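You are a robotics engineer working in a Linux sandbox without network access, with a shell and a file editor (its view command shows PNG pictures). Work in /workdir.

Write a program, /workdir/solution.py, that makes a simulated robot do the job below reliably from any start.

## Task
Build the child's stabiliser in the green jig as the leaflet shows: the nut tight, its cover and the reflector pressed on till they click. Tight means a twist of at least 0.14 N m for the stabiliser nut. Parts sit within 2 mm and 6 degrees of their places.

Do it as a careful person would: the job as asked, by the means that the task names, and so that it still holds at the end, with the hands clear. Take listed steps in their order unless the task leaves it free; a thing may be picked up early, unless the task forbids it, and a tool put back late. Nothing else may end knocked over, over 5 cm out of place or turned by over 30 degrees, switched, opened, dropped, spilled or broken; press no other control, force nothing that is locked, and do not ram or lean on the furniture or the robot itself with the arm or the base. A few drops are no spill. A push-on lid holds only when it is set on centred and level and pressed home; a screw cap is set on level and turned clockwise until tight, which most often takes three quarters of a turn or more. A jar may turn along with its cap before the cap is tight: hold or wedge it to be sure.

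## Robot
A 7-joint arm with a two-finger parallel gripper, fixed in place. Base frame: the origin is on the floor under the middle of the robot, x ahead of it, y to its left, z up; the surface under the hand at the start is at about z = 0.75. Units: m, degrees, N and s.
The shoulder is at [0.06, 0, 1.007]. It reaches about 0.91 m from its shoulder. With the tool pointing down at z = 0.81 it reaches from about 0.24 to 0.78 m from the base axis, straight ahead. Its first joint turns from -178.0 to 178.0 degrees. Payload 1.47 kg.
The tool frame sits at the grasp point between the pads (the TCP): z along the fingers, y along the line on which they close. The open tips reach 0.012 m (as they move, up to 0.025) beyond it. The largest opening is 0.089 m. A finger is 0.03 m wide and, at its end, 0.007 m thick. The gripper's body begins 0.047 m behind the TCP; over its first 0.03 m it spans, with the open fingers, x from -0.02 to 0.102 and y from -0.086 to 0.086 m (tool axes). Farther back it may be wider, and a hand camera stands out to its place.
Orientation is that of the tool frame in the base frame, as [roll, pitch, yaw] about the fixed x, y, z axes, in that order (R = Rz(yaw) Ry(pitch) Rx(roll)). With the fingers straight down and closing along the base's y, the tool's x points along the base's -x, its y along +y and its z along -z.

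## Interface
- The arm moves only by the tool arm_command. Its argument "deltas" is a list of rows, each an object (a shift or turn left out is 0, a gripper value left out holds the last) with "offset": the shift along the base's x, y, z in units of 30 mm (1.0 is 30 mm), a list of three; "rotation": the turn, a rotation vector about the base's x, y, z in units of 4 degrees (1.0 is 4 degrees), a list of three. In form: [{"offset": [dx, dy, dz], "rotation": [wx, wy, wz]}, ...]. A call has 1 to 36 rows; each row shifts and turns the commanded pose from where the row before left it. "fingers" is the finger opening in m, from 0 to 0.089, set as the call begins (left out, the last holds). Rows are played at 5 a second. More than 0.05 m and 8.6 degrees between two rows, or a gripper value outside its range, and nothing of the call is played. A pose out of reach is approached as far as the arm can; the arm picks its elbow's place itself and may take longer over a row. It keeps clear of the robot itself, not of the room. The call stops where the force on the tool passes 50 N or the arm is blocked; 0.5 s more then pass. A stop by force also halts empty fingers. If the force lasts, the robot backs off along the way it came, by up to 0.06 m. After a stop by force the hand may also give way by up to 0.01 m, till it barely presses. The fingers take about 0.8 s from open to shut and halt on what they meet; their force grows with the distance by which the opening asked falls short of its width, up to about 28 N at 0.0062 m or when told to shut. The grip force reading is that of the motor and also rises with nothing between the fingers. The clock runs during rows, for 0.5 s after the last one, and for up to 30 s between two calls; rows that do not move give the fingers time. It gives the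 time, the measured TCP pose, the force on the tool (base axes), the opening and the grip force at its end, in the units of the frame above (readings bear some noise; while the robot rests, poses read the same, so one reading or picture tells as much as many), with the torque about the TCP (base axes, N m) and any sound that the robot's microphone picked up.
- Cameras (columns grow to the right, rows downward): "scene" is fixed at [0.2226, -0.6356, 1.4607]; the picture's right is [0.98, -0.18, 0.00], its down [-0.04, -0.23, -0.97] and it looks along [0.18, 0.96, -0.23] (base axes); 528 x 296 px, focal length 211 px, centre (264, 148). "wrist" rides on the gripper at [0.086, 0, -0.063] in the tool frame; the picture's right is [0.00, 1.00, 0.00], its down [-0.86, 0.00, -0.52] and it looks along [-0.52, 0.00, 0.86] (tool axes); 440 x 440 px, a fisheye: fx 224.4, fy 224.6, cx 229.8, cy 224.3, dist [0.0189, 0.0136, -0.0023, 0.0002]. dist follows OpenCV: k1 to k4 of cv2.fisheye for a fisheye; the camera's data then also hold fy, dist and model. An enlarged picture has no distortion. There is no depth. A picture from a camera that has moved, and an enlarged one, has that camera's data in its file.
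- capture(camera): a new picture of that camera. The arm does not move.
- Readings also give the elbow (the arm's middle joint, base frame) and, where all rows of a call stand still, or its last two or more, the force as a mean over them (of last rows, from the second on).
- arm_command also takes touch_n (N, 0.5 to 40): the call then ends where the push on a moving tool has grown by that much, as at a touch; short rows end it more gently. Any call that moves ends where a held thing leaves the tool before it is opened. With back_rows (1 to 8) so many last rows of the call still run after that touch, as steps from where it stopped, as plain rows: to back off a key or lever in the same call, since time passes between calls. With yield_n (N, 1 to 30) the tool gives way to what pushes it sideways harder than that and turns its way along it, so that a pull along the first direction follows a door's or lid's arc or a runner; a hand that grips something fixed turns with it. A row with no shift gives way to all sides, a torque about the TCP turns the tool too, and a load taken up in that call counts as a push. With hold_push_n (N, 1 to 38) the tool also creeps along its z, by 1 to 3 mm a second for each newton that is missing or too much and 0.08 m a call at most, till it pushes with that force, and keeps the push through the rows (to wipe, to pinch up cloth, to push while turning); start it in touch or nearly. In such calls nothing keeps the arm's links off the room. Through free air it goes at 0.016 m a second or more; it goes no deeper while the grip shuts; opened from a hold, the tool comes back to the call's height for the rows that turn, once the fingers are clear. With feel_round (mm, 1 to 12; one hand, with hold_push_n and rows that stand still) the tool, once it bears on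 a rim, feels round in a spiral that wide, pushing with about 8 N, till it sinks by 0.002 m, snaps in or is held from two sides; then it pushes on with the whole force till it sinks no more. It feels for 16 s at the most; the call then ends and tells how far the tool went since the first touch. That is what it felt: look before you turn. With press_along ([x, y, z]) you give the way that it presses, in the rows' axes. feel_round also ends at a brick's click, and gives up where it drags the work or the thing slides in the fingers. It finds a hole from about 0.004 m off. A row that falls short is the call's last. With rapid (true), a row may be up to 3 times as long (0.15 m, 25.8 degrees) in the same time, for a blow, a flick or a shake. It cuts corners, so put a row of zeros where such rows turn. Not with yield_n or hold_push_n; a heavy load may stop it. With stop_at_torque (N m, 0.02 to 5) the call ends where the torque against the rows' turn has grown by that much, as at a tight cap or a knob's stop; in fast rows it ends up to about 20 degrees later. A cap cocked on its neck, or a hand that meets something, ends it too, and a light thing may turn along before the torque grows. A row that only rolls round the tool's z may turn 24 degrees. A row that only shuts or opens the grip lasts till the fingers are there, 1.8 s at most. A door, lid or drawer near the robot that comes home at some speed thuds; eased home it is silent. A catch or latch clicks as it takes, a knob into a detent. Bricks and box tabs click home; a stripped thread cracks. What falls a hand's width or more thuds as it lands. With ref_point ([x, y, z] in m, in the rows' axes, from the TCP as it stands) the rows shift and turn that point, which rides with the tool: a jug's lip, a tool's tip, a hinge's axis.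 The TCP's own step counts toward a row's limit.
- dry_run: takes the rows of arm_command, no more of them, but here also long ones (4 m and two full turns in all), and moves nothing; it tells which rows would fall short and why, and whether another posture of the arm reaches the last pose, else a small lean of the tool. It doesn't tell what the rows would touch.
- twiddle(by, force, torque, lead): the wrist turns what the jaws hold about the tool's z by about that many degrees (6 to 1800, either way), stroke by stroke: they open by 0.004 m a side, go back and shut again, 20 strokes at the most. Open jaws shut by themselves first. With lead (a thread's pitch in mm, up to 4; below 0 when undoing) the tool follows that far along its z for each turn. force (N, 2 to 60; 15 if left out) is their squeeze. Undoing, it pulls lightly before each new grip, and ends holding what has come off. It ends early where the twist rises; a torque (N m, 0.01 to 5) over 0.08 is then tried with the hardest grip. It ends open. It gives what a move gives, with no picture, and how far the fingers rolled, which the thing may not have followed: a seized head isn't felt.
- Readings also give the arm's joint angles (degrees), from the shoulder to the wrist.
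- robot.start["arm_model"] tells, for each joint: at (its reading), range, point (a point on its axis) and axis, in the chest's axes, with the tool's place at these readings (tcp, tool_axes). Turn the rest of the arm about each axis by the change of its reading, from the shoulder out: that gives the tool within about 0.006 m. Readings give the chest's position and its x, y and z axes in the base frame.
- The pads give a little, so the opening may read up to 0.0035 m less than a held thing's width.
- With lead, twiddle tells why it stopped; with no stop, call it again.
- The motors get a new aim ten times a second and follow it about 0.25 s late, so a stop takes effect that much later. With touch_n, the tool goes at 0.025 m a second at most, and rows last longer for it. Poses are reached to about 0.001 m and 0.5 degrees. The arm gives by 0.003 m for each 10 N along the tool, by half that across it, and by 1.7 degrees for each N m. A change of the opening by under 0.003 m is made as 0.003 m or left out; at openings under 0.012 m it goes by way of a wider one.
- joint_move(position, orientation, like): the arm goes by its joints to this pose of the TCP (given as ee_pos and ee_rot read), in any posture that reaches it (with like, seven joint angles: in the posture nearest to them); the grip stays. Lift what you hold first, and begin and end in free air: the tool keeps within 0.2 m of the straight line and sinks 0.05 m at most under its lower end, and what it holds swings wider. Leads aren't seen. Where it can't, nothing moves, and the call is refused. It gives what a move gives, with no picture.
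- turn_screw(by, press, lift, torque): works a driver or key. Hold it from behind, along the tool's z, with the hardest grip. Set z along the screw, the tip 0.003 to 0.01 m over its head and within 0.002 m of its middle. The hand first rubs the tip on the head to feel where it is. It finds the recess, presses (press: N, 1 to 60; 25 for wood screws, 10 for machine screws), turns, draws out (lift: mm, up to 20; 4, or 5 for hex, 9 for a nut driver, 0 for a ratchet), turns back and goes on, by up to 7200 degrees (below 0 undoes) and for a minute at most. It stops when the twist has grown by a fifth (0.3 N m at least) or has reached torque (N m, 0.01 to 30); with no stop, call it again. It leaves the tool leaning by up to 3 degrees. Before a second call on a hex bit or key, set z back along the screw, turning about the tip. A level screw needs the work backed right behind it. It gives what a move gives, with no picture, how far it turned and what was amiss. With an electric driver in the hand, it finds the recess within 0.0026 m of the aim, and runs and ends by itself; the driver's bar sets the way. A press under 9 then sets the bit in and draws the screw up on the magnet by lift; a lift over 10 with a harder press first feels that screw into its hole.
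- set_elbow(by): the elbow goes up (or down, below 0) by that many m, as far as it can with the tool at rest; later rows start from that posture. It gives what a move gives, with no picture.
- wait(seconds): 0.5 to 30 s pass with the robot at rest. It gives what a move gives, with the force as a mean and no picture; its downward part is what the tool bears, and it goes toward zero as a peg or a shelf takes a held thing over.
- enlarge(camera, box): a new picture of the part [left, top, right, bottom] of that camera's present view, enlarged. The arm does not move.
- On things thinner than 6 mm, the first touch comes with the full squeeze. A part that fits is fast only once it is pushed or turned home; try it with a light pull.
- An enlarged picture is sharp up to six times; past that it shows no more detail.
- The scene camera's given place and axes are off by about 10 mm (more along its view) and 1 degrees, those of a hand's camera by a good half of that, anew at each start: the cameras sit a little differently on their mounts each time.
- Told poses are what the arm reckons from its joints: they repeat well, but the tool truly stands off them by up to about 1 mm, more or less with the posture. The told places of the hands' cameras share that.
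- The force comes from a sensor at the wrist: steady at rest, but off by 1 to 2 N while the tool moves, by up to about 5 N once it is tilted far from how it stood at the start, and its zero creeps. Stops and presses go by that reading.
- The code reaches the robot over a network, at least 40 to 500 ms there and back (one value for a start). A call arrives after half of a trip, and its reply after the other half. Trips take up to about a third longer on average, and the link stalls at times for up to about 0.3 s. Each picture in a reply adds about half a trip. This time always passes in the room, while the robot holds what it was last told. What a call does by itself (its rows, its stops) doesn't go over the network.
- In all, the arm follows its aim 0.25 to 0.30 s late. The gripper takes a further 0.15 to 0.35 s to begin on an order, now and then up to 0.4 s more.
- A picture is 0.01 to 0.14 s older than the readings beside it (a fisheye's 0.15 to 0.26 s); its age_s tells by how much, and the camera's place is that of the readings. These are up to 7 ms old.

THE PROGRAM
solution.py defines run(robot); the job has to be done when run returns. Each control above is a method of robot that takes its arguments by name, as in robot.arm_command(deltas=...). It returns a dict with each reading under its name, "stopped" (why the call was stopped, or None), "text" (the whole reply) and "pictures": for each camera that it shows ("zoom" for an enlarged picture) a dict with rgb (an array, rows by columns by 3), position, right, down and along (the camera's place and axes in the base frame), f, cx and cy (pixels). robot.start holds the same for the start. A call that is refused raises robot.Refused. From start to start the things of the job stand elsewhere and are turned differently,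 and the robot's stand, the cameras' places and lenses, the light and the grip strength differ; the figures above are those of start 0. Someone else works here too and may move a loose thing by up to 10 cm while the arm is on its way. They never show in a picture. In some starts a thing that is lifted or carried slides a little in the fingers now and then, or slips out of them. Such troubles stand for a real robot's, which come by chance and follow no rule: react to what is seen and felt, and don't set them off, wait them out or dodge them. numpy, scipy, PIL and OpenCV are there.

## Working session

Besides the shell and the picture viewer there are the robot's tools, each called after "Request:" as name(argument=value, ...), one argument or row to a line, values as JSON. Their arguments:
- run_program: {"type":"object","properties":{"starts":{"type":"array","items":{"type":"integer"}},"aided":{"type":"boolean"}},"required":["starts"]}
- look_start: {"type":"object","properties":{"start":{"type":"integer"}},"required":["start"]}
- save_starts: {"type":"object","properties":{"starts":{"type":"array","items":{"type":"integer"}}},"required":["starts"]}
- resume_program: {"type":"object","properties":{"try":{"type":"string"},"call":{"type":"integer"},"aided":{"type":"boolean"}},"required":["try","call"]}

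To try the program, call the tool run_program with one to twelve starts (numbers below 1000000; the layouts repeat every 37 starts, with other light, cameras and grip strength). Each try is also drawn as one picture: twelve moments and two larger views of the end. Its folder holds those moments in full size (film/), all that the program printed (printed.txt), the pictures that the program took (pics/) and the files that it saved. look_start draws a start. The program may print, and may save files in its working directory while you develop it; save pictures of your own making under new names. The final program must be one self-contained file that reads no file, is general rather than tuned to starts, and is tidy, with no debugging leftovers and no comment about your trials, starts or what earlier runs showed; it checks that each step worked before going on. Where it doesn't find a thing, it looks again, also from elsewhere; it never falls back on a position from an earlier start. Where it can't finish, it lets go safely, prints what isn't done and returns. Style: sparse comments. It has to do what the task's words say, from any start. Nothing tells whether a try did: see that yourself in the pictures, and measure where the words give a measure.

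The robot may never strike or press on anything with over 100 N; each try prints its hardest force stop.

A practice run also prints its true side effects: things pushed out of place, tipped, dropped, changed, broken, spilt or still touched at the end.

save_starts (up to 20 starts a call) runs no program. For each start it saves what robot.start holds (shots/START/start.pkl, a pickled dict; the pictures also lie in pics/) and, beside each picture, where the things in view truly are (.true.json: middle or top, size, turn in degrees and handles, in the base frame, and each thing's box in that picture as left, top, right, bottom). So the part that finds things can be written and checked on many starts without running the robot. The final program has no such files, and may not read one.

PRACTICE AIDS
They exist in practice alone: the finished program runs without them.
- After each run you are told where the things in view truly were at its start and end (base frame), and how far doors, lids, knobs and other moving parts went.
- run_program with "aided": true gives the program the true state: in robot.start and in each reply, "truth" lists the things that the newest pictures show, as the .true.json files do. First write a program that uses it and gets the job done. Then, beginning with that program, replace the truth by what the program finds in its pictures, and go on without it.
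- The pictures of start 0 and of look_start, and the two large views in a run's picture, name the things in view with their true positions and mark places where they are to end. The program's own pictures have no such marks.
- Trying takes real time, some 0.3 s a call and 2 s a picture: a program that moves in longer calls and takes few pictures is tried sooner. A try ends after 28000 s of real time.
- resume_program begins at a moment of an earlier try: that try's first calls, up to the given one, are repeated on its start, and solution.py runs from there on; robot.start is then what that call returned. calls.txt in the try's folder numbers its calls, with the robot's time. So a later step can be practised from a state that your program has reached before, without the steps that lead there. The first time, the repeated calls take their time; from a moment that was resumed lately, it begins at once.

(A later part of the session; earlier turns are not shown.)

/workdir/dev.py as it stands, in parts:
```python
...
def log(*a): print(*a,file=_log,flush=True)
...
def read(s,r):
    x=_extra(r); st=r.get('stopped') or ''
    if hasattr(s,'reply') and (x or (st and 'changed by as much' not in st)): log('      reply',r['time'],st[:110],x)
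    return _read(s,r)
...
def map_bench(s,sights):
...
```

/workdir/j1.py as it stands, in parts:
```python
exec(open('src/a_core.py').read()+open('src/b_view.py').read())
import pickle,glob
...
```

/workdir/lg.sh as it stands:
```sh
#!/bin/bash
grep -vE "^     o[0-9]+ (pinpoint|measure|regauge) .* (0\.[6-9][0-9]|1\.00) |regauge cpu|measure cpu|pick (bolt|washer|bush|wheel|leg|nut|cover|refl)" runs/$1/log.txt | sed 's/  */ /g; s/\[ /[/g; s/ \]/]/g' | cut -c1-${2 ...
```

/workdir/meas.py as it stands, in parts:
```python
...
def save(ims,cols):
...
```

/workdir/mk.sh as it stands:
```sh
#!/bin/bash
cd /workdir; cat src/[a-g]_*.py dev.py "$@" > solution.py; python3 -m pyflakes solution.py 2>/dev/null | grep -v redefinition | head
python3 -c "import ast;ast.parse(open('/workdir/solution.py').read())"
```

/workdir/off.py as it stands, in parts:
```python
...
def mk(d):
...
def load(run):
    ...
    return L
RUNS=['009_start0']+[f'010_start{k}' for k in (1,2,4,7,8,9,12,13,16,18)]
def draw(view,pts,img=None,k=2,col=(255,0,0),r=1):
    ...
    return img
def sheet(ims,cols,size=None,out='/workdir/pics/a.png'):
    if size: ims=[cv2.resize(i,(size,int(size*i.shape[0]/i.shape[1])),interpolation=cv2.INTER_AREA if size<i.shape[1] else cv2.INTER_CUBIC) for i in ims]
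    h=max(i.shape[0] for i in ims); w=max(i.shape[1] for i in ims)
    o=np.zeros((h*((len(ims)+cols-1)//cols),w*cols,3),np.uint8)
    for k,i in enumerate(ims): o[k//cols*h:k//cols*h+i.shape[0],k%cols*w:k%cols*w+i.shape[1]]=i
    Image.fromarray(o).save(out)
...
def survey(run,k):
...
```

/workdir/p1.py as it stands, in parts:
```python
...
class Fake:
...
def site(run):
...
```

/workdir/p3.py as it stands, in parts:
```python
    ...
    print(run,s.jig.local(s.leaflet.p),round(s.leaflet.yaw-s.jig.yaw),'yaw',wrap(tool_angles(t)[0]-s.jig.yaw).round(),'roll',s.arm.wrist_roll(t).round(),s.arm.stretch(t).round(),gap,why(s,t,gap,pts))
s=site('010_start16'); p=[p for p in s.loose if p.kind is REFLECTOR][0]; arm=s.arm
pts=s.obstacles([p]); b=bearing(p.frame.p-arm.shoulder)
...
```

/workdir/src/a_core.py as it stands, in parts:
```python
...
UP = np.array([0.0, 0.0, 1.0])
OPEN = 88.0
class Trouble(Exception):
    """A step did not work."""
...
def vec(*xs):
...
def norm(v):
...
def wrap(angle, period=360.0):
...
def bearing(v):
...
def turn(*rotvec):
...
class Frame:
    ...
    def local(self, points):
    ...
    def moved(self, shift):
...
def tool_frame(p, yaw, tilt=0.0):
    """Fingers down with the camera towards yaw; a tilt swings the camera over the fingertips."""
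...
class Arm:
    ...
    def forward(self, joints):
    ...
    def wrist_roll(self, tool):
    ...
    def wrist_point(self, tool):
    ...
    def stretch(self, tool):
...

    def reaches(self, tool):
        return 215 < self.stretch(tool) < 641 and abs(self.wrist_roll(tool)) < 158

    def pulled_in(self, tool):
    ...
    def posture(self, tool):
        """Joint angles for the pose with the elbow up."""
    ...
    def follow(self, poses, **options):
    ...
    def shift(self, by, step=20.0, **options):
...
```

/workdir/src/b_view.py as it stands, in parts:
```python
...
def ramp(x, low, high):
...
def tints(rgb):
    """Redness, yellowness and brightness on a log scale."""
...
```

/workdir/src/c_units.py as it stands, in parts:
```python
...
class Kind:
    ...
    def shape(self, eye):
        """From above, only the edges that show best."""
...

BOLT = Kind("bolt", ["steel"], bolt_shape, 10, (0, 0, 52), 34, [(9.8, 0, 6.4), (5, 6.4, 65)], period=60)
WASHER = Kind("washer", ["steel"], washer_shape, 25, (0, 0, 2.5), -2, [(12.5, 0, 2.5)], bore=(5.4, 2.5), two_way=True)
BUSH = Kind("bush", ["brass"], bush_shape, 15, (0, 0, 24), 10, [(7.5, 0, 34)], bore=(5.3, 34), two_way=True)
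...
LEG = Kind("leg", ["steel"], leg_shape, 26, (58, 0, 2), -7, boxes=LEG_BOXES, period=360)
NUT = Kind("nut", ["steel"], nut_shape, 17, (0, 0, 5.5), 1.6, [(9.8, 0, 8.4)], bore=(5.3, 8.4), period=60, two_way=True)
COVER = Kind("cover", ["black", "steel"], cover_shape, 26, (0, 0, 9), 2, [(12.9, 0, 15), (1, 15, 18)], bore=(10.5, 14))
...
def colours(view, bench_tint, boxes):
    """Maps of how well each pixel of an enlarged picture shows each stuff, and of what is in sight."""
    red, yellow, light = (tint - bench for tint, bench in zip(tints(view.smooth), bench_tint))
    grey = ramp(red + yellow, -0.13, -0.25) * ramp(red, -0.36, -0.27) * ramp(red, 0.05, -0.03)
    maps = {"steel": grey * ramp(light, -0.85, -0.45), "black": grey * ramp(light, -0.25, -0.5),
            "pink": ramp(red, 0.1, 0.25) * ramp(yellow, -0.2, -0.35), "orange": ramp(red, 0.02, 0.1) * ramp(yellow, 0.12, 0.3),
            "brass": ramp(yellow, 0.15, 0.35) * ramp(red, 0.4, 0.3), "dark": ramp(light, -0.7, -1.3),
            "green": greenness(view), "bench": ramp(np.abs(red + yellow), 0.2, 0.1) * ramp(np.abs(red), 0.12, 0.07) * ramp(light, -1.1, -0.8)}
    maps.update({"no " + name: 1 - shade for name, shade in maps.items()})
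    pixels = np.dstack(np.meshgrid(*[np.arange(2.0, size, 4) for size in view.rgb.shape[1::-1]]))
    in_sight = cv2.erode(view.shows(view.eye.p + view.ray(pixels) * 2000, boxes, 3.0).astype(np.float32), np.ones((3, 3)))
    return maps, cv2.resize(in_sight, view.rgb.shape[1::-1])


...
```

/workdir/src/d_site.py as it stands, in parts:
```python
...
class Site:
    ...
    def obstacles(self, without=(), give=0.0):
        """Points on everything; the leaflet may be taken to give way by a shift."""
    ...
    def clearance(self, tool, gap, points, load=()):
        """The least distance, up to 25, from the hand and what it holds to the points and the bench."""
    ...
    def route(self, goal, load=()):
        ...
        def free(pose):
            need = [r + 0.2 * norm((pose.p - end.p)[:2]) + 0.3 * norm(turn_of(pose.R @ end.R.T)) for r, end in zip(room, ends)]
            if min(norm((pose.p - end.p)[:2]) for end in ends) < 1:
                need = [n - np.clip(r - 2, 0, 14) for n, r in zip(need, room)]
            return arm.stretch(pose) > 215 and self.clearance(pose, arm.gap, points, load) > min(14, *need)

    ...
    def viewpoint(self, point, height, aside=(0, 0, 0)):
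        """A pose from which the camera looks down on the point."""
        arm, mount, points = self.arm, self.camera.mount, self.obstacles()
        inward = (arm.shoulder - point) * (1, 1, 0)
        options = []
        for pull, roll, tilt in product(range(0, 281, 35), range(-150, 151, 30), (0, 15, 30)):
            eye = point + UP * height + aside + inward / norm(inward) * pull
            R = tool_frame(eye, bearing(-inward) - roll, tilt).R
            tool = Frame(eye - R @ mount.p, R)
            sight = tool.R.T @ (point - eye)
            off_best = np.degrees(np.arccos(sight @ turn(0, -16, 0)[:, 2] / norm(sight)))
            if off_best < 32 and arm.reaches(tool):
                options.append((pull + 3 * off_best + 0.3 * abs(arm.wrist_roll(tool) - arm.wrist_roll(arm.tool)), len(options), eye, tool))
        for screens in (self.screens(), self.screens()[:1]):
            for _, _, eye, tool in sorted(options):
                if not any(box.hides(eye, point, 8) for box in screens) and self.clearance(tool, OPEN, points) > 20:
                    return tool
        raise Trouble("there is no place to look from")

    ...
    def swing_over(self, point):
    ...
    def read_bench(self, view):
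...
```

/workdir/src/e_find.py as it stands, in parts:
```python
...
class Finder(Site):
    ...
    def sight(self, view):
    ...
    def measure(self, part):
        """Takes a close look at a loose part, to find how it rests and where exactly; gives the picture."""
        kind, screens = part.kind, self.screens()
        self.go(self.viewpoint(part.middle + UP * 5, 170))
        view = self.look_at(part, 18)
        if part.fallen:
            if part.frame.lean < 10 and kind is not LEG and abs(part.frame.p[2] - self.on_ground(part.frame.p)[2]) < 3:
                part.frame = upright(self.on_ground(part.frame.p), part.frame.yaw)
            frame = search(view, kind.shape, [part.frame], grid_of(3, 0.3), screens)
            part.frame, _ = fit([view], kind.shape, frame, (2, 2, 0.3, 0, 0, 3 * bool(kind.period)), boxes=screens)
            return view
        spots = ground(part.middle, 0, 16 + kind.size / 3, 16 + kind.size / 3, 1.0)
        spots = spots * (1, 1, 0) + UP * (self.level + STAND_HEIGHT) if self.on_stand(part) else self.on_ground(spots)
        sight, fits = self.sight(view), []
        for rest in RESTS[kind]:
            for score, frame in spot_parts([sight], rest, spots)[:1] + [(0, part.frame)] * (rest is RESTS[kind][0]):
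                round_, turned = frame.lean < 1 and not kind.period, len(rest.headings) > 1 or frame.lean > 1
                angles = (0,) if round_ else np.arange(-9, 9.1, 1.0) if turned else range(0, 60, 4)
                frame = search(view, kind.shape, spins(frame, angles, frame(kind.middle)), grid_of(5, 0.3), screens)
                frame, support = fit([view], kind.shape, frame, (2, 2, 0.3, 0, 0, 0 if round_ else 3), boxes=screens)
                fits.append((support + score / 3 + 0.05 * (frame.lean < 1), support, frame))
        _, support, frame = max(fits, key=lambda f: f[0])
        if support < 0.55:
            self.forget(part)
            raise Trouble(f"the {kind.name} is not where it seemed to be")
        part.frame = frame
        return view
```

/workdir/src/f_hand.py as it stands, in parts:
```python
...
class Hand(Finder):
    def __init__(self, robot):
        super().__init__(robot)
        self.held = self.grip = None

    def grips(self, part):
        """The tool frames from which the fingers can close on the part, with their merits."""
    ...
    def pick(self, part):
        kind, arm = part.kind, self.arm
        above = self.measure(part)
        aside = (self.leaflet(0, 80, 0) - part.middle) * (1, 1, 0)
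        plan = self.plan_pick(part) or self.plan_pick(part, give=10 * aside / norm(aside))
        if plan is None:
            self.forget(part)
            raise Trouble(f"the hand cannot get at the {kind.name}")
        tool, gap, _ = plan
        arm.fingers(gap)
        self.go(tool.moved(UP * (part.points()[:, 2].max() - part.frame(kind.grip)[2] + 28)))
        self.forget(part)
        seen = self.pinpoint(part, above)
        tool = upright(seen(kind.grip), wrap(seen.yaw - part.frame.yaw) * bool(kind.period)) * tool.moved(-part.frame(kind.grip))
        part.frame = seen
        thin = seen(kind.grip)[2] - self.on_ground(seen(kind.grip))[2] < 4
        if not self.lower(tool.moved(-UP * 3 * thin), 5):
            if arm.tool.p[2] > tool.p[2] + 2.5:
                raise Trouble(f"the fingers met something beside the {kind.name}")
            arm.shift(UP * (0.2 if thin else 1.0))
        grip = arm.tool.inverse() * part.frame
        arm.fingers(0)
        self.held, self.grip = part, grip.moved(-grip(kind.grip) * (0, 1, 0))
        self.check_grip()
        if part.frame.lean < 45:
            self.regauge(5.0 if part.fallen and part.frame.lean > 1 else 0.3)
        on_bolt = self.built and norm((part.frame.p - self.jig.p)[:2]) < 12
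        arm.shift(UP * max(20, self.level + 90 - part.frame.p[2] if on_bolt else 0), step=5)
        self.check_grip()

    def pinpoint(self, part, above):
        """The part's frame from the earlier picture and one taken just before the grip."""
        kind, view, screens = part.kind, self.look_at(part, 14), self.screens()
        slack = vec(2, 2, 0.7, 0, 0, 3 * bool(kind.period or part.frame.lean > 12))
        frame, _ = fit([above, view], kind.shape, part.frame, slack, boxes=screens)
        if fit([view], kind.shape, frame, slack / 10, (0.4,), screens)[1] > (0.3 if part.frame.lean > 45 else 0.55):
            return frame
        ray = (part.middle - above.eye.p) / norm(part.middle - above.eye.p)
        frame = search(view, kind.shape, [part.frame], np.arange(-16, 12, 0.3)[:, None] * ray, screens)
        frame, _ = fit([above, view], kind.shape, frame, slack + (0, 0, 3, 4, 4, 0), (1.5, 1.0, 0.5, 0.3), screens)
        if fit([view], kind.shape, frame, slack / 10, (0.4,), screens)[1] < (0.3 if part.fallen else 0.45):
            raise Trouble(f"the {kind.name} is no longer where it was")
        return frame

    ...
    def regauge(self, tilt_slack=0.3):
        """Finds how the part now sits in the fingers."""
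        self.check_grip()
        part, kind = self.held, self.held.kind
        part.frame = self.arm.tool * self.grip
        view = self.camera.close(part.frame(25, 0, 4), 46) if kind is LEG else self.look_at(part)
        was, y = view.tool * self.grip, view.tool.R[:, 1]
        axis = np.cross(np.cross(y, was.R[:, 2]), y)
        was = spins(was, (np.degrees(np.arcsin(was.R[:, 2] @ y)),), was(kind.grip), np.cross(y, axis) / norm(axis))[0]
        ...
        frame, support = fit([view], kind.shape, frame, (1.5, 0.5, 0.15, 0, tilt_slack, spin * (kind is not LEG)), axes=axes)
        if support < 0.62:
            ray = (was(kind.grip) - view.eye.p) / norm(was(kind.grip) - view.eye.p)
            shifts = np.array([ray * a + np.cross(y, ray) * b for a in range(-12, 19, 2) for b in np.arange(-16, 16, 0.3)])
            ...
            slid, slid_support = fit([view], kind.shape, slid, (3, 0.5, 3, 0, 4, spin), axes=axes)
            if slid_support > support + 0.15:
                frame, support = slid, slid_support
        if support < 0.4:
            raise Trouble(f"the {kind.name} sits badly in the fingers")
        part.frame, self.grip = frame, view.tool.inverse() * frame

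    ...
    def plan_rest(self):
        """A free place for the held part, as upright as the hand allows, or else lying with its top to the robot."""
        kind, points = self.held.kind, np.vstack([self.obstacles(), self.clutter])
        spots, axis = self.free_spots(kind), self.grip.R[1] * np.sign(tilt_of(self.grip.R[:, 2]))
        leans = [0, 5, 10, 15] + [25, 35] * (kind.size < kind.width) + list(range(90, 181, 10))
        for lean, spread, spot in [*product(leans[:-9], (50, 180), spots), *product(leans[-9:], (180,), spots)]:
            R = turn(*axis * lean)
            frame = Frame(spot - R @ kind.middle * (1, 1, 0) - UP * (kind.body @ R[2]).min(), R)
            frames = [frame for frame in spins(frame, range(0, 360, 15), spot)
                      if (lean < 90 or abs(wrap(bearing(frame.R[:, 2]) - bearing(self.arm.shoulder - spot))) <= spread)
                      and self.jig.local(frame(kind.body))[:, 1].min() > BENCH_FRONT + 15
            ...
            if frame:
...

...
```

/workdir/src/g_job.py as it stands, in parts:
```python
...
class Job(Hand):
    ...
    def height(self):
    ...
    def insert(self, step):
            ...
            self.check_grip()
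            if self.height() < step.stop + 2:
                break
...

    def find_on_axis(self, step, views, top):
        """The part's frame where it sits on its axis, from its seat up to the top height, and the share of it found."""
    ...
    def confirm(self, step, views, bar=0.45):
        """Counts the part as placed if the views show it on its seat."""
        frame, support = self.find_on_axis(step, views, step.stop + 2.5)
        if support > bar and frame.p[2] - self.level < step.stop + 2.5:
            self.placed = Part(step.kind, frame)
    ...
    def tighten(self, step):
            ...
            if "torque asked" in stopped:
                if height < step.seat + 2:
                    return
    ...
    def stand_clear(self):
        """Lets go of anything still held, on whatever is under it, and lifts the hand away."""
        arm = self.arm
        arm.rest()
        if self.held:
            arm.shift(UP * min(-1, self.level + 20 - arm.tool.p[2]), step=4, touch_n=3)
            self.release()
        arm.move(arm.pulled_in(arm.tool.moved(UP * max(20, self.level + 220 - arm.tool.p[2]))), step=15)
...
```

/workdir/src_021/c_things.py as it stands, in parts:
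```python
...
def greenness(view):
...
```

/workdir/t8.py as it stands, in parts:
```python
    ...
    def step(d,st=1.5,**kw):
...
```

```bash
cd /workdir; cat > mo.py <<'E'
import sys,glob,cv2,numpy as np
from PIL import Image
run=sys.argv[1]; size=int(sys.argv[2]); ims=[]
for n in sys.argv[3:]:
    r=run
    if ':' in n: r,n=n.split(':')
    f=glob.glob(f'/workdir/runs/{r}/o{int(n):03d}_*.jpg')[0] if n.isdigit() else f'/workdir/runs/{r}/{n}.jpg'
    im=np.array(Image.open(f))
    for k in range(im.shape[1]//im.shape[0]):
        t=cv2.resize(im[:,k*im.shape[0]:(k+1)*im.shape[0]],(size,size),interpolation=cv2.INTER_AREA); cv2.putText(t,n,(3,14),0,0.5,(0,255,255),1); ims.append(t)
c=min(len(ims),1320//size); o=np.zeros((size*((len(ims)+c-1)//c),size*c,3),np.uint8)
for k,i in enumerate(ims): o[k//c*size:k//c*size+size,k%c*size:k%c*size+size]=i
Image.fromarray(o).save('/workdir/pics/a.png')
E
python3 mo.py 023_start5 330 43 22 52 72 73 75 76 77; grep -E "regauge cpu|o07[0-9]|o06[89]" runs/023_start5/log.txt | tail -13 | cut -c1-120; grep -m3 "out of reach" runs/023_start5/log.txt | cut -c1-400;  grep -A1 " 581\.\| 665\." runs/023_start5/calls.txt | cut -c1-200
```

```text
     o069 measure washer 0.90 [347.8 -73.4  20.1] lean 0 moved [ 0.1 -0.1 -0.1]
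     o070 pinpoint washer 0.84 [347.9 -73.5  21.2] lean 0 moved [-0.1  0.  -1.1]
     o071 pinpoint washer 0.84 [348.1 -73.4  21.2] lean 0 moved [-0.1  0.2  0. ]
     o072 regauge washer 0.88 [348.  -73.6  21.2] lean 0 moved [-0.1  0.2  0. ]
  regauge cpu 0.1 true-est [ 0.2  0.8 -1. ] tilt 1 est 0 gap 24.8
     o073 regauge washer 0.43 [-0.  -0.2 91.9] lean 0 moved [-0.1  0.1 -0. ]
     o074 regauge washer 0.42 [ 5.1 -0.3 85.1] lean 0 moved [-0.5  0.2  0.8]
  regauge cpu 0.5 true-est [-1.1  1.2  1.3] tilt 16 est 0 gap 23.2
     o075 regauge washer 0.45 [-0.2  0.1 79.7] lean 1 moved [-0.  -0.1  0. ]
     o076 regauge washer 0.54 [-2.3  0.1 83.6] lean 4 moved [ 0.3  0.3 -0.5]
  regauge cpu 0.5 true-est [-2.1  0.9  1.5] tilt 15 est 1 gap 23.2
     o077 find_on_axis washer 0.30 [-0.5  0.3 59.9] lean 0 moved [ 0.1 -0.2 -0. ]
     o078 check_assembly washer 0.33 [-0.9  0.2 66. ] lean 30 moved [ 0.5 -0.6  0.3]
      reply 581.0  {'out of reach, approached as far as the arm can': 'row 2 (row 2: joint 6, 7 at its end (1 is at the shoulder); short by 0.003 m and 2.0 degrees)'}
      reply 665.0  {'out of reach, approached as far as the arm can': "row 10 (row 10: the arm would meet the robot's body; short by 0.013 m and 7.0 degrees)"}
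      reply 720.2  {'out of reach, approached as far as the arm can': 'row 5 (row 5: joint 6 at its end (1 is at the shoulder); short by 0.008 m and 2.0 degrees)'}
208 581.0 s arm_command
209 603.8 s arm_command
--
236 665.0 s arm_command
237 669.3 s arm_command
```

View /workdir/pics/a.png

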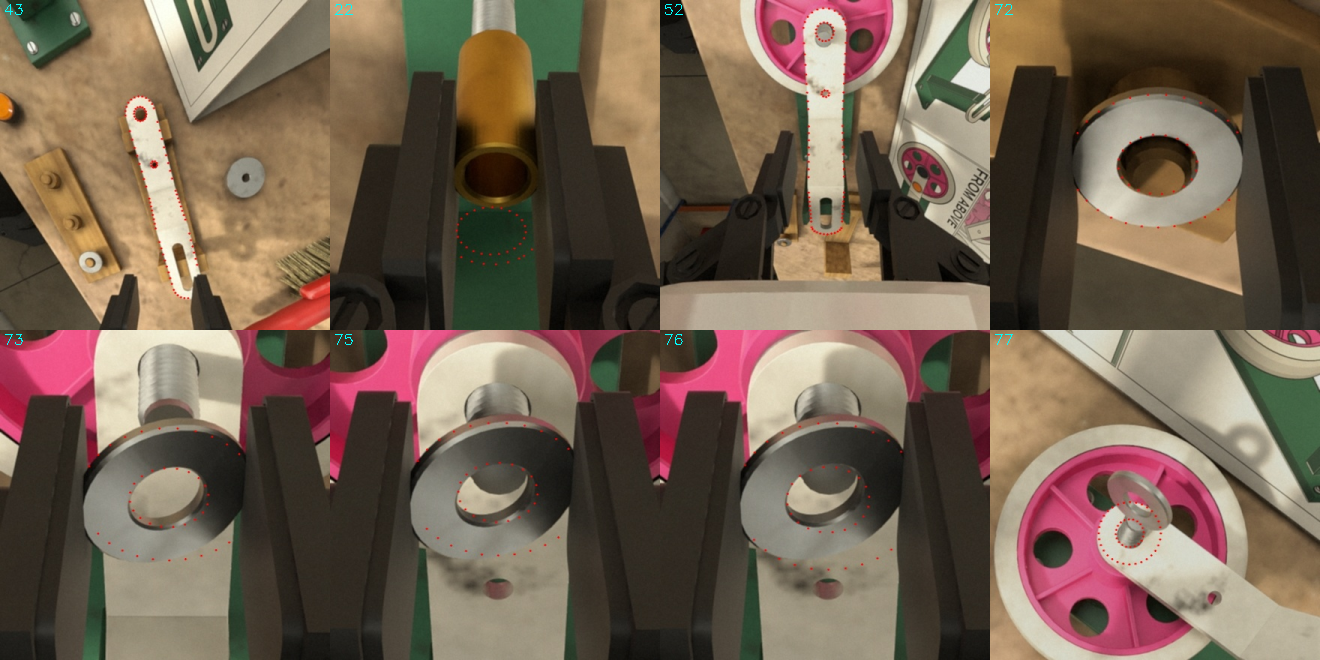

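```bash
cd /workdir; cat > t3.py <<'E'
from off import *
from p1 import Fake
a=Arm(Fake(5)); print(a.limits.T)
for r in (300,400,500,600):
  for z in (900,1050):
    out=[]
    for roll,tilt in ((0,0),(0,30),(90,30),(150,0),(150,30),(0,55),(0,-30)):
        t=tool_frame(vec(60+r,0,z),-roll,tilt); j=a.posture(t); out.append(f'{j[3]:.0f}/{j[5]:.0f}/{j[6]:.0f}'+('!' if norm(a.forward(j)[0].p-t.p)>3 else '')+f' s{a.stretch(t):.0f}')
    print(r,z,' | '.join(out))
d,F0,F1=pickle.load(open('runs/023_start5/v077.pkl','rb')); v=mk(d); S=survey('023_start5',0)
T=np.dstack(tints(v.smooth))-S['tint']
for n,(x,y) in dict(w1=(165,200),w2=(215,230),w3=(185,255),w4=(205,200),pink=(90,240),rib=(118,245),hole=(70,290),hole2=(180,375),rim=(40,290),leg=(250,320)).items(): print(n,v.rgb[y,x],T[y,x])
E
python3 t3.py
```

```text
[[-175. -116. -175.   -3. -175.  -95. -175.]
 [ 175.  118.  175.  181.  175.  178.  175.]]
300 900 156/54/-0 s264 | 181/23/-0! s130 | 152/63/125 s276 | 156/53/150 s264 | 133/80/163 s372 | 181/53/-0! s61 | 130/82/-0 s386
300 1050 135/81/-0 s366 | 159/54/-0 s245 | 134/86/112 s362 | 135/81/150 s366 | 115/104/159 s450 | 181/32/-0 s134 | 112/107/-0 s464
400 900 138/51/-0 s353 | 164/8/-0 s222 | 134/61/124 s362 | 138/50/150 s353 | 112/83/161 s465 | 177/-45/-0 s157 | 108/87/-0 s480
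400 1050 119/76/-0 s435 | 148/40/-0 s304 | 118/83/112 s432 | 119/76/150 s435 | 93/106/157 s530 | 169/3/-0 s197 | 89/110/-0 s545
500 900 116/54/-0 s447 | 145/7/-0 s318 | 113/63/119 s454 | 116/54/150 s447 | 84/92/158 s560 | 157/-40/0 s256 | 78/97/-0 s576
500 1050 98/78/-0 s514 | 132/35/-0 s380 | 98/83/109 s511 | 99/77/150 s514 | 60/116/153 s615 | 152/-7/-0 s282 | 50/123/-0 s631
600 900 90/62/-0 s542 | 123/12/-0 s417 | 87/69/112 s549 | 90/62/150 s542 | 17/119/150! s657 | 137/-32/-0 s355 | 10/125/0! s674
600 1050 68/86/-0 s599 | 112/36/-0 s465 | 68/89/103 s597 | 68/85/150 s599 | 10/133/145! s704 | 133/-7/-1 s375 | 10/136/0! s721
w1 [136  97  93] [ 0.13 -0.24 -0.24]
w2 [145 118 106] [ 0.01 -0.19 -0.13]
w3 [171 170 160] [-0.17 -0.22  0.16]
w4 [158 156 143] [-0.15 -0.2   0.08]
pink [201  73 113] [ 0.75 -0.68 -0.14]
rib [219 106 145] [ 0.51 -0.58  0.06]
hole [24 28 18] [-0.3   0.01 -1.48]
hole2 [188  64 100] [ 0.82 -0.69 -0.26]
rim [212  95 133] [ 0.56 -0.58  0.  ]
leg [212 210 189] [-0.17 -0.19  0.36]
```

```bash
cd /workdir; python3 - <<'E'
def sub(p,*pairs):
    s=open(p).read()
    for a,b in pairs:
        assert s.count(a)==1,(p,a,s.count(a))
        s=s.replace(a,b)
    open(p,'w').write(s)
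open('sub.py','w').write('''def sub(p,*pairs):
    s=open(p).read()
    for a,b in pairs:
        assert s.count(a)==1,(p,a,s.count(a))
        s=s.replace(a,b)
    open(p,'w').write(s)
''')
sub('src/a_core.py',('''    def reaches(self, tool):
        return 215 < self.stretch(tool) < 641 and abs(self.wrist_roll(tool)) < 158
''','''    def wrist_angles(self, tool):
        """About how the last three joints stand for this pose, with the elbow up."""
        out = self.wrist_point(tool) - self.shoulder
        span = norm(out)
        droop = np.degrees(np.arccos(np.clip((351 ** 2 + span ** 2 - 298 ** 2) / (702 * span), -1, 1)) - np.arcsin(out[2] / span)) + 12.75
        along, aside, above = tool.R[:, 2] @ turn(0, 0, bearing(out)) @ turn(0, droop, 0)
        hinge = np.cross(turn(0, 0, bearing(out)) @ turn(0, droop, 0)[:, 0], tool.R[:, 2]) @ tool.R
        return np.degrees([np.arctan2(aside, -above), np.arccos(along), np.arctan2(-hinge[0], -hinge[1])])

    def reaches(self, tool, slack=0):
        twist, bend, roll = self.wrist_angles(tool)
        return 230 - slack < self.stretch(tool) < 641 + slack and abs(self.wrist_roll(tool)) < 158 + slack \\
            and abs(twist) < 95 + slack and bend > 24 - slack and abs(roll) < 162 + slack

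    def tangled(self):
        return abs(self.joints[6] - self.wrist_angles(self.tool)[2]) > 60 or self.joints[5] < 5
'''))
sub('src/d_site.py',("return arm.stretch(pose) > 215 and self.clearance","return (arm.reaches(pose, 10) or min(norm((pose.p - end.p)[:2]) for end in ends) < 30) \\\n                and self.clearance"),
('''        arm = self.arm
        if not arm.follow(''','''        arm = self.arm
        if not load and arm.tangled():
            arm.shift(UP * max(5, self.level + 330 - arm.tool.p[2]))
            self.swing_over(self.jig(0, -60, 0))
        if not arm.follow('''),
("range(-150, 151, 30), (0, 15, 30)","range(-135, 136, 30), (0, 15, 30)"))
sub('src/c_units.py',('''            "green": greenness(view),''','''            "tinted": ramp(yellow, -0.08, -0.16) * ramp(red, 0.4, 0.28) * ramp(red, -0.42, -0.33) * ramp(light, -0.9, -0.6),
            "green": greenness(view),'''),
('"washer", ["steel"]','"washer", ["steel", "tinted"]'),('"nut", ["steel"]','"nut", ["steel", "tinted"]'),('"bolt", ["steel"]','"bolt", ["steel", "tinted"]'))
sub('src/e_find.py',("if support < 0.55:","if support < (0.4 if kind is LEG else 0.55):"))
sub('src/f_hand.py',
("        slack = vec(2, 2, 0.7, 0, 0, 3 * bool(kind.period or part.frame.lean > 12))\n",
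 "        slack = vec(2, 2, 0.7, 0, 0, 3 * bool(kind.period or part.frame.lean > 12)) + vec(0, 0, 0.5, 1, 1, 0) * (kind is LEG)\n"),
("        self.held = self.grip = None\n","        self.held = self.grip = None\n        self.best_support = 0.0\n"),
("        self.held, self.grip = part, grip.moved(-grip(kind.grip) * (0, 1, 0))\n","        self.held, self.grip, self.best_support = part, grip.moved(-grip(kind.grip) * (0, 1, 0)), 0.0\n"),
("        if support < 0.62:\n            ray","        if support < max(0.62, 0.8 * self.best_support):\n            ray"),
("            if slid_support > support + 0.15:","            if slid_support > support + 0.12:"),
("        if support < 0.4:\n            raise Trouble(f\"the {kind.name} sits","        self.best_support = max(self.best_support, support)\n        if support < max(0.35, 0.68 * self.best_support):\n            raise Trouble(f\"the {kind.name} sits"),
("[25, 35] * (kind.size < kind.width)","[25, 35] * int(kind.size < kind.width)"),
('''        for lean, spread, spot in [*product(leans[:-9], (50, 180), spots), *product(leans[-9:], (180,), spots)]:
''','''
        def handy(frame):
            tool = tool_frame(frame(kind.grip) + UP * 20, bearing(frame.R[:, 2]) + 180, 55)
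            return self.arm.reaches(tool, -5) and self.clearance(tool.moved(UP * 10), OPEN / 2, points) > 8

        for lean, spot in product(leans, spots):
'''),
("if (lean < 90 or abs(wrap(bearing(frame.R[:, 2]) - bearing(self.arm.shoulder - spot))) <= spread)","if (lean != 90 or handy(frame))"),
("or else lying with its top to the robot","or else lying so that it is easily stood up"))
sub('src/g_job.py',
("            if self.height() < step.stop + 2:","            if self.height() < step.stop + min(4, 0.6 * rise):"),
("frame, support = self.find_on_axis(step, views, step.stop + 2.5)\n        if support > bar and frame.p[2] - self.level < step.stop + 2.5:",
 "frame, support = self.find_on_axis(step, views, step.stop + 3)\n        if support > bar and frame.p[2] - self.level < step.stop + (4.5 if len(views) == 1 else 3):"),
("if height < step.seat + 2:","if height < step.seat + 3.5:"))
sub('dev.py',("log('      reply',r['time'],st[:110],x)","log('      reply',r['time'],st[:110],str(x).replace('out of reach, approached as far as the arm can','OOR')[:90],np.round(r['joint angles']) if 'reach' in str(x) else '')"))
open('dev.py','a').write('''
_tg=Arm.tangled
def tangled(s):
    t=_tg(s); d=s.joints[4:]-s.wrist_angles(s.tool)
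    if t or abs(d[2])>25: log('      POSTURE',t,s.joints.round(),s.wrist_angles(s.tool).round())
    return t
Arm.tangled=tangled
''')
E
cat > t3.py <<'E'
from off import *
from p1 import Fake
a=Arm(Fake(5))
for r,z in ((400,900),(550,800),(600,1050)):
    for roll,tilt in ((0,0),(30,30),(90,30),(-120,0),(150,30),(-70,55),(40,-30)):
        t=tool_frame(vec(60+r*.8,r*.6,z),36.87-roll,tilt); j=a.posture(t); print(r,z,roll,tilt,j[2].round(),j[4:].round(),a.wrist_angles(t).round(),a.reaches(t))
E
python3 t3.py
```

```text
400 900 0 0 0.0 [ 0. 51. -0.] [ 0. 51. -0.] True
400 900 30 30 8.0 [-39.  21.  67.] [-52.  25.  87.] True
400 900 90 30 2.0 [-33.  61. 124.] [-33.  61. 129.] True
400 900 -120 0 0.0 [  -0.   51. -120.] [   0.   51. -120.] True
400 900 150 30 -1.0 [-11.  83. 161.] [-11.  83. 162.] False
400 900 -70 55 -8.0 [  62.   67. -136.] [  61.   66. -147.] True
400 900 40 -30 0.0 [15. 81. 25.] [14. 81. 23.] True
550 800 0 0 0.0 [ 0. 43. -0.] [ 0. 43. -0.] True
550 800 30 30 -25.0 [-50.   8.  80.] [-87.  17. 119.] False
550 800 90 30 -7.0 [-32.  54. 122.] [-36.  55. 128.] True
550 800 -120 0 -0.0 [  -0.   43. -120.] [   0.   43. -120.] True
550 800 150 30 -1.0 [-11.  87. 158.] [-12.  87. 160.] True
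550 800 -70 55 13.0 [  64.   56. -136.] [  71.   60. -147.] True
550 800 40 -30 2.0 [15. 83. 28.] [15. 83. 27.] True
600 1050 0 0 0.0 [ 0. 86. -0.] [ 0. 85. -0.] True
600 1050 30 30 -2.0 [-23.  45.  48.] [-25.  45.  52.] True
600 1050 90 30 -3.0 [-28.  89. 103.] [-29.  89. 106.] True
600 1050 -120 0 0.0 [  -0.   85. -120.] [   0.   85. -120.] True
600 1050 150 30 -15.0 [ -2. 133. 145.] [-15. 128. 150.] False
600 1050 -70 55 6.0 [  56.   75. -107.] [  58.   75. -113.] True
600 1050 40 -30 20.0 [  3. 130.  46.] [ 19. 126.  40.] False
```

```bash
cd /workdir; ./mk.sh; cat > t4.py <<'E'
from off import *
from p1 import *
ims=[]
for run in ('009_start0','010_start16'):
    s=site(run); L=load(run)
    s.bench_tint=L['tint'] if 'tint' in L else None
    if s.bench_tint is None: s.read_bench(L['views'][4][0])
    S=[s.sight(b) for a,b in L['views']]
    t=time.time(); s.map_bench(S); print(time.time()-t,len(s.bulk),len(s.clutter))
    img=np.zeros((430,1080,3),np.uint8)
    def put(P,c,r):
        for u,v,_ in s.jig.local(P): cv2.circle(img,(int(u+540),int(305-v)),r,c,-1)
    put(s.bare[s.bare[:,3]>0,:3],(90,70,40),4); b=s.bulk; s.bulk=b[:0]; put(s.obstacles(),(0,160,0),2); put(s.clutter,(200,200,200),2)
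    for z,c in ((20,(0,0,255)),(50,(255,0,255)),(80,(255,0,0))): put(b[abs(b[:,2]-750-z)<8],c,1)
    ims.append(img)
sheet(ims,1,800)
E
python3 t4.py
```

```text
0.16184473037719727 1002 506
0.13836431503295898 841 488
```

View /workdir/pics/a.png

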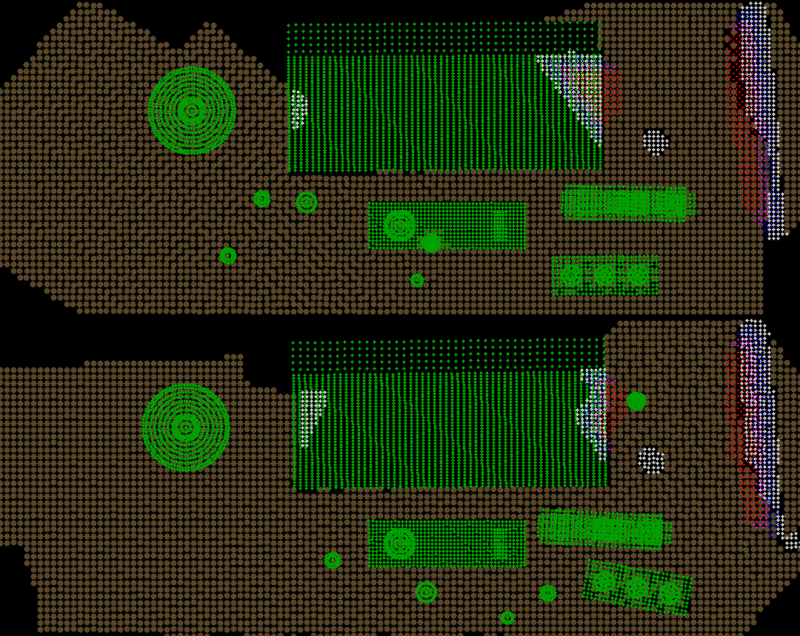

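Request:
run_program(
  starts=[7,5],
  aided=true,
)

```text
start 7: the program ran to its end; ended at 720 s after 291 calls; force stops 0; side effects: none; picture: runs/024_start7/film.png
truly, at the start (base frame, m): stabiliser axle bolt middle [0.473, 0.285, 0.782], turned -65.0 degrees; stabiliser washer middle [0.576, 0.21, 0.771], turned -37.0 degrees; brass wheel bush middle [0.431, 0.325, 0.767], turned -60.0 degrees; pink stabiliser wheel middle [0.225, 0.644, 0.766], turned -155.0 degrees; stabiliser washer middle [0.612, 0.183, 0.771], turned -37.0 degrees; white stabiliser leg middle [0.707, 0.205, 0.79], turned -49.0 degrees; stabiliser washer middle [0.648, 0.156, 0.771], turned -37.0 degrees; stabiliser nut middle [0.343, 0.517, 0.754], turned 164.0 degrees; black nut cover middle [0.395, 0.533, 0.759], turned 15.0 degrees; round orange reflector middle [0.52, 0.342, 0.765], turned 111.0 degrees; washer peg board middle [0.612, 0.183, 0.762], turned -37.0 degrees
truly, at the end (base frame, m): pink stabiliser wheel middle [0.46, 0.417, 0.788], turned -164.0 degrees; white stabiliser leg middle [0.514, 0.363, 0.828], turned -45.0 degrees; black nut cover middle [0.46, 0.417, 0.824], turned 69.0 degrees; round orange reflector middle [0.49, 0.387, 0.814], turned 126.0 degrees; stabiliser leaflet middle [0.634, 0.486, 0.883], turned -44.0 degrees; washer peg board middle [0.612, 0.183, 0.762], turned -37.0 degrees; leg rest middle [0.703, 0.209, 0.778], turned -49.0 degrees; reflector rest middle [0.778, 0.254, 0.756], turned -45.0 degrees
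The stabiliser is built.

start 5: the program ran to its end; ended at 640 s after 236 calls; force stops 0; side effects: none; picture: runs/024_start5/film.png
truly, at the start (base frame, m): stabiliser axle bolt middle [0.492, 0.379, 0.782], turned 101.0 degrees; stabiliser washer middle [0.524, 0.187, 0.771], turned -49.0 degrees; brass wheel bush middle [0.32, 0.443, 0.767], turned 44.0 degrees; pink stabiliser wheel middle [0.205, 0.668, 0.766], turned -126.0 degrees; stabiliser washer middle [0.554, 0.153, 0.771], turned -49.0 degrees; white stabiliser leg middle [0.638, 0.206, 0.79], turned -54.0 degrees; stabiliser washer middle [0.584, 0.119, 0.771], turned -49.0 degrees; stabiliser nut middle [0.275, 0.532, 0.754], turned -111.0 degrees; black nut cover middle [0.168, 0.55, 0.759], turned 66.0 degrees; round orange reflector middle [0.469, 0.235, 0.757], turned -53.0 degrees
truly, at the end (base frame, m): stabiliser axle bolt middle [0.389, 0.417, 0.795], turned 134.0 degrees; stabiliser washer middle [0.398, 0.328, 0.751], turned 30.0 degrees; brass wheel bush middle [0.32, 0.443, 0.767], turned 44.0 degrees; pink stabiliser wheel middle [0.205, 0.668, 0.766], turned -126.0 degrees; stabiliser washer middle [0.554, 0.153, 0.771], turned -49.0 degrees; white stabiliser leg middle [0.638, 0.206, 0.79], turned -54.0 degrees; stabiliser washer middle [0.584, 0.119, 0.771], turned -49.0 degrees; stabiliser nut middle [0.275, 0.532, 0.754], turned -111.0 degrees; black nut cover middle [0.168, 0.55, 0.759], turned 66.0 degrees; round orange reflector middle [0.469, 0.235, 0.757], turned -53.0 degrees; stabiliser leaflet middle [0.556, 0.5, 0.883], turned -45.0 degrees; washer peg board middle [0.554, 0.153, 0.762], turned -49.0 degrees; leg rest middle [0.635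, 0.211, 0.778], turned -54.0 degrees; reflector rest middle [0.707, 0.255, 0.756], turned -45.0 degrees
first washer: the move ended early
first washer: the hand cannot get at the washer
first washer: the hand cannot get at the washer
first washer: the hand cannot get at the washer
first washer: the hand cannot get at the washer
first washer: the hand cannot get at the washer
first washer: the hand cannot get at the washer
first washer: the hand cannot get at the washer
first washer: the hand cannot get at the washer
first washer: the hand cannot get at the washer
first washer: the hand cannot get at the washer
first washer: the hand cannot get at the washer
first washer: the hand cannot get at the washer
first washer: the hand cannot get at the washer
Not done: first washer, bush, wheel, second washer, leg, third washer, nut, cover, reflector (first washer: too many attempts)
```

```bash
cd /workdir; ./lg.sh 024_start7 | tail -22 | cut -c1-220; ./lg.sh 024_start5 | sed -n 7,20p; python3 mo.py 024_start7 400 end
```

```text
[451s] insert nut
 push 4 foot [-0. 0.3 73.1] F [-0.6 0.1 0.5] gap 16.6
 o070 find_on_axis nut 0.91 [-0.2 -0. 73.5] lean 0 moved [0.2 -0.1 -0.4]
 reply 539.8 {'fingers rolled': 1150.0, 'strokes': 7} 
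 o071 find_on_axis nut 0.96 [0.7 -0.1 69.2] lean 0 moved [0. 0.1 0.]
 reply 627.8 the twist at the wrist rose to the torque asked for {'fingers rolled': 1023.0, 'strokes': 8} 
 o072 find_on_axis nut 0.80 [0.2 0.4 64.8] lean 0 moved [0.5 0.1 -0.7]
 plan_pick cpu 0.2 cover angles [80. 0.] gap 40 room 8.0 pad [0. 0. 17.9]
[648s] insert cover
 push 4 foot [-0.1 0.4 66.] F [-0.9 -0.2 1.] gap 25.6
 reply 667.8 {'heard': 'snap'} 
 push 30 foot [0.1 2.3 62.6] F [-4.6 -4.2 16.5] gap 25.6
 o080 find_on_axis cover 0.99 [0.4 0.2 64.8] lean 0 moved [-0.1 -0.2 -0.2]
[672s] press_home cover
 o083 measure reflector 0.57 [-93.6 -50.5 1.2] lean 29 moved [-0.2 -0.3 -0.]
 plan_pick cpu 0.0 reflector angles [120. 0.] gap 37 room 8.0 pad [0. 0. 21.9]
[688s] insert reflector
 push 4 foot [42.4 0.1 57.8] F [-0.6 -0.6 1.] gap 22.7
 reply 708.5 {'heard': 'snap'} 
 push 30 foot [42.8 1.1 56.2] F [-7.7 -7.6 20.4] gap 22.7
 o089 find_on_axis reflector 0.87 [42.7 0.2 56.3] lean 1 moved [0. 0.2 -0.3]
[712s] press_home reflector
 plan_pick cpu 0.1 washer angles [100. 0.] gap 39 room 7.8 pad [0. 0. 20.4]
[190s] insert first washer
 reply 195.9 stopped in row 20: the held thing left the tool; the commanded pose is now the measured one {} 
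 TROUBLE in insert the move ended early
[200s] seek washer
 o014 LOCATE washer guess [66.2 -56.7 0.] 0.60 [69.2 -56.7 1.3] true-est [-0.1 0.2 0.1] tilt 0 est 4
 plan_pick cpu 0.0 washer None
 plan_pick cpu 0.0 washer None
 TROUBLE in pick the hand cannot get at the washer
[234s] seek washer
 o016 LOCATE washer guess [69.5 -56.2 0.] 0.60 [69.2 -56.7 1.3] true-est [-0.2 0.2 0.1] tilt 0 est 1
 plan_pick cpu 0.0 washer None
 plan_pick cpu 0.0 washer None
 TROUBLE in pick the hand cannot get at the washerTraceback (most recent call last):
  File "/workdir/mo.py", line 8, in <module>
    im=np.array(Image.open(f))
                ~~~~~~~~~~^^^
    fp = builtins.open(filename, "rb")
FileNotFoundError: [Errno 2] No such file or directory: '/workdir/runs/024_start7/end.jpg'
```

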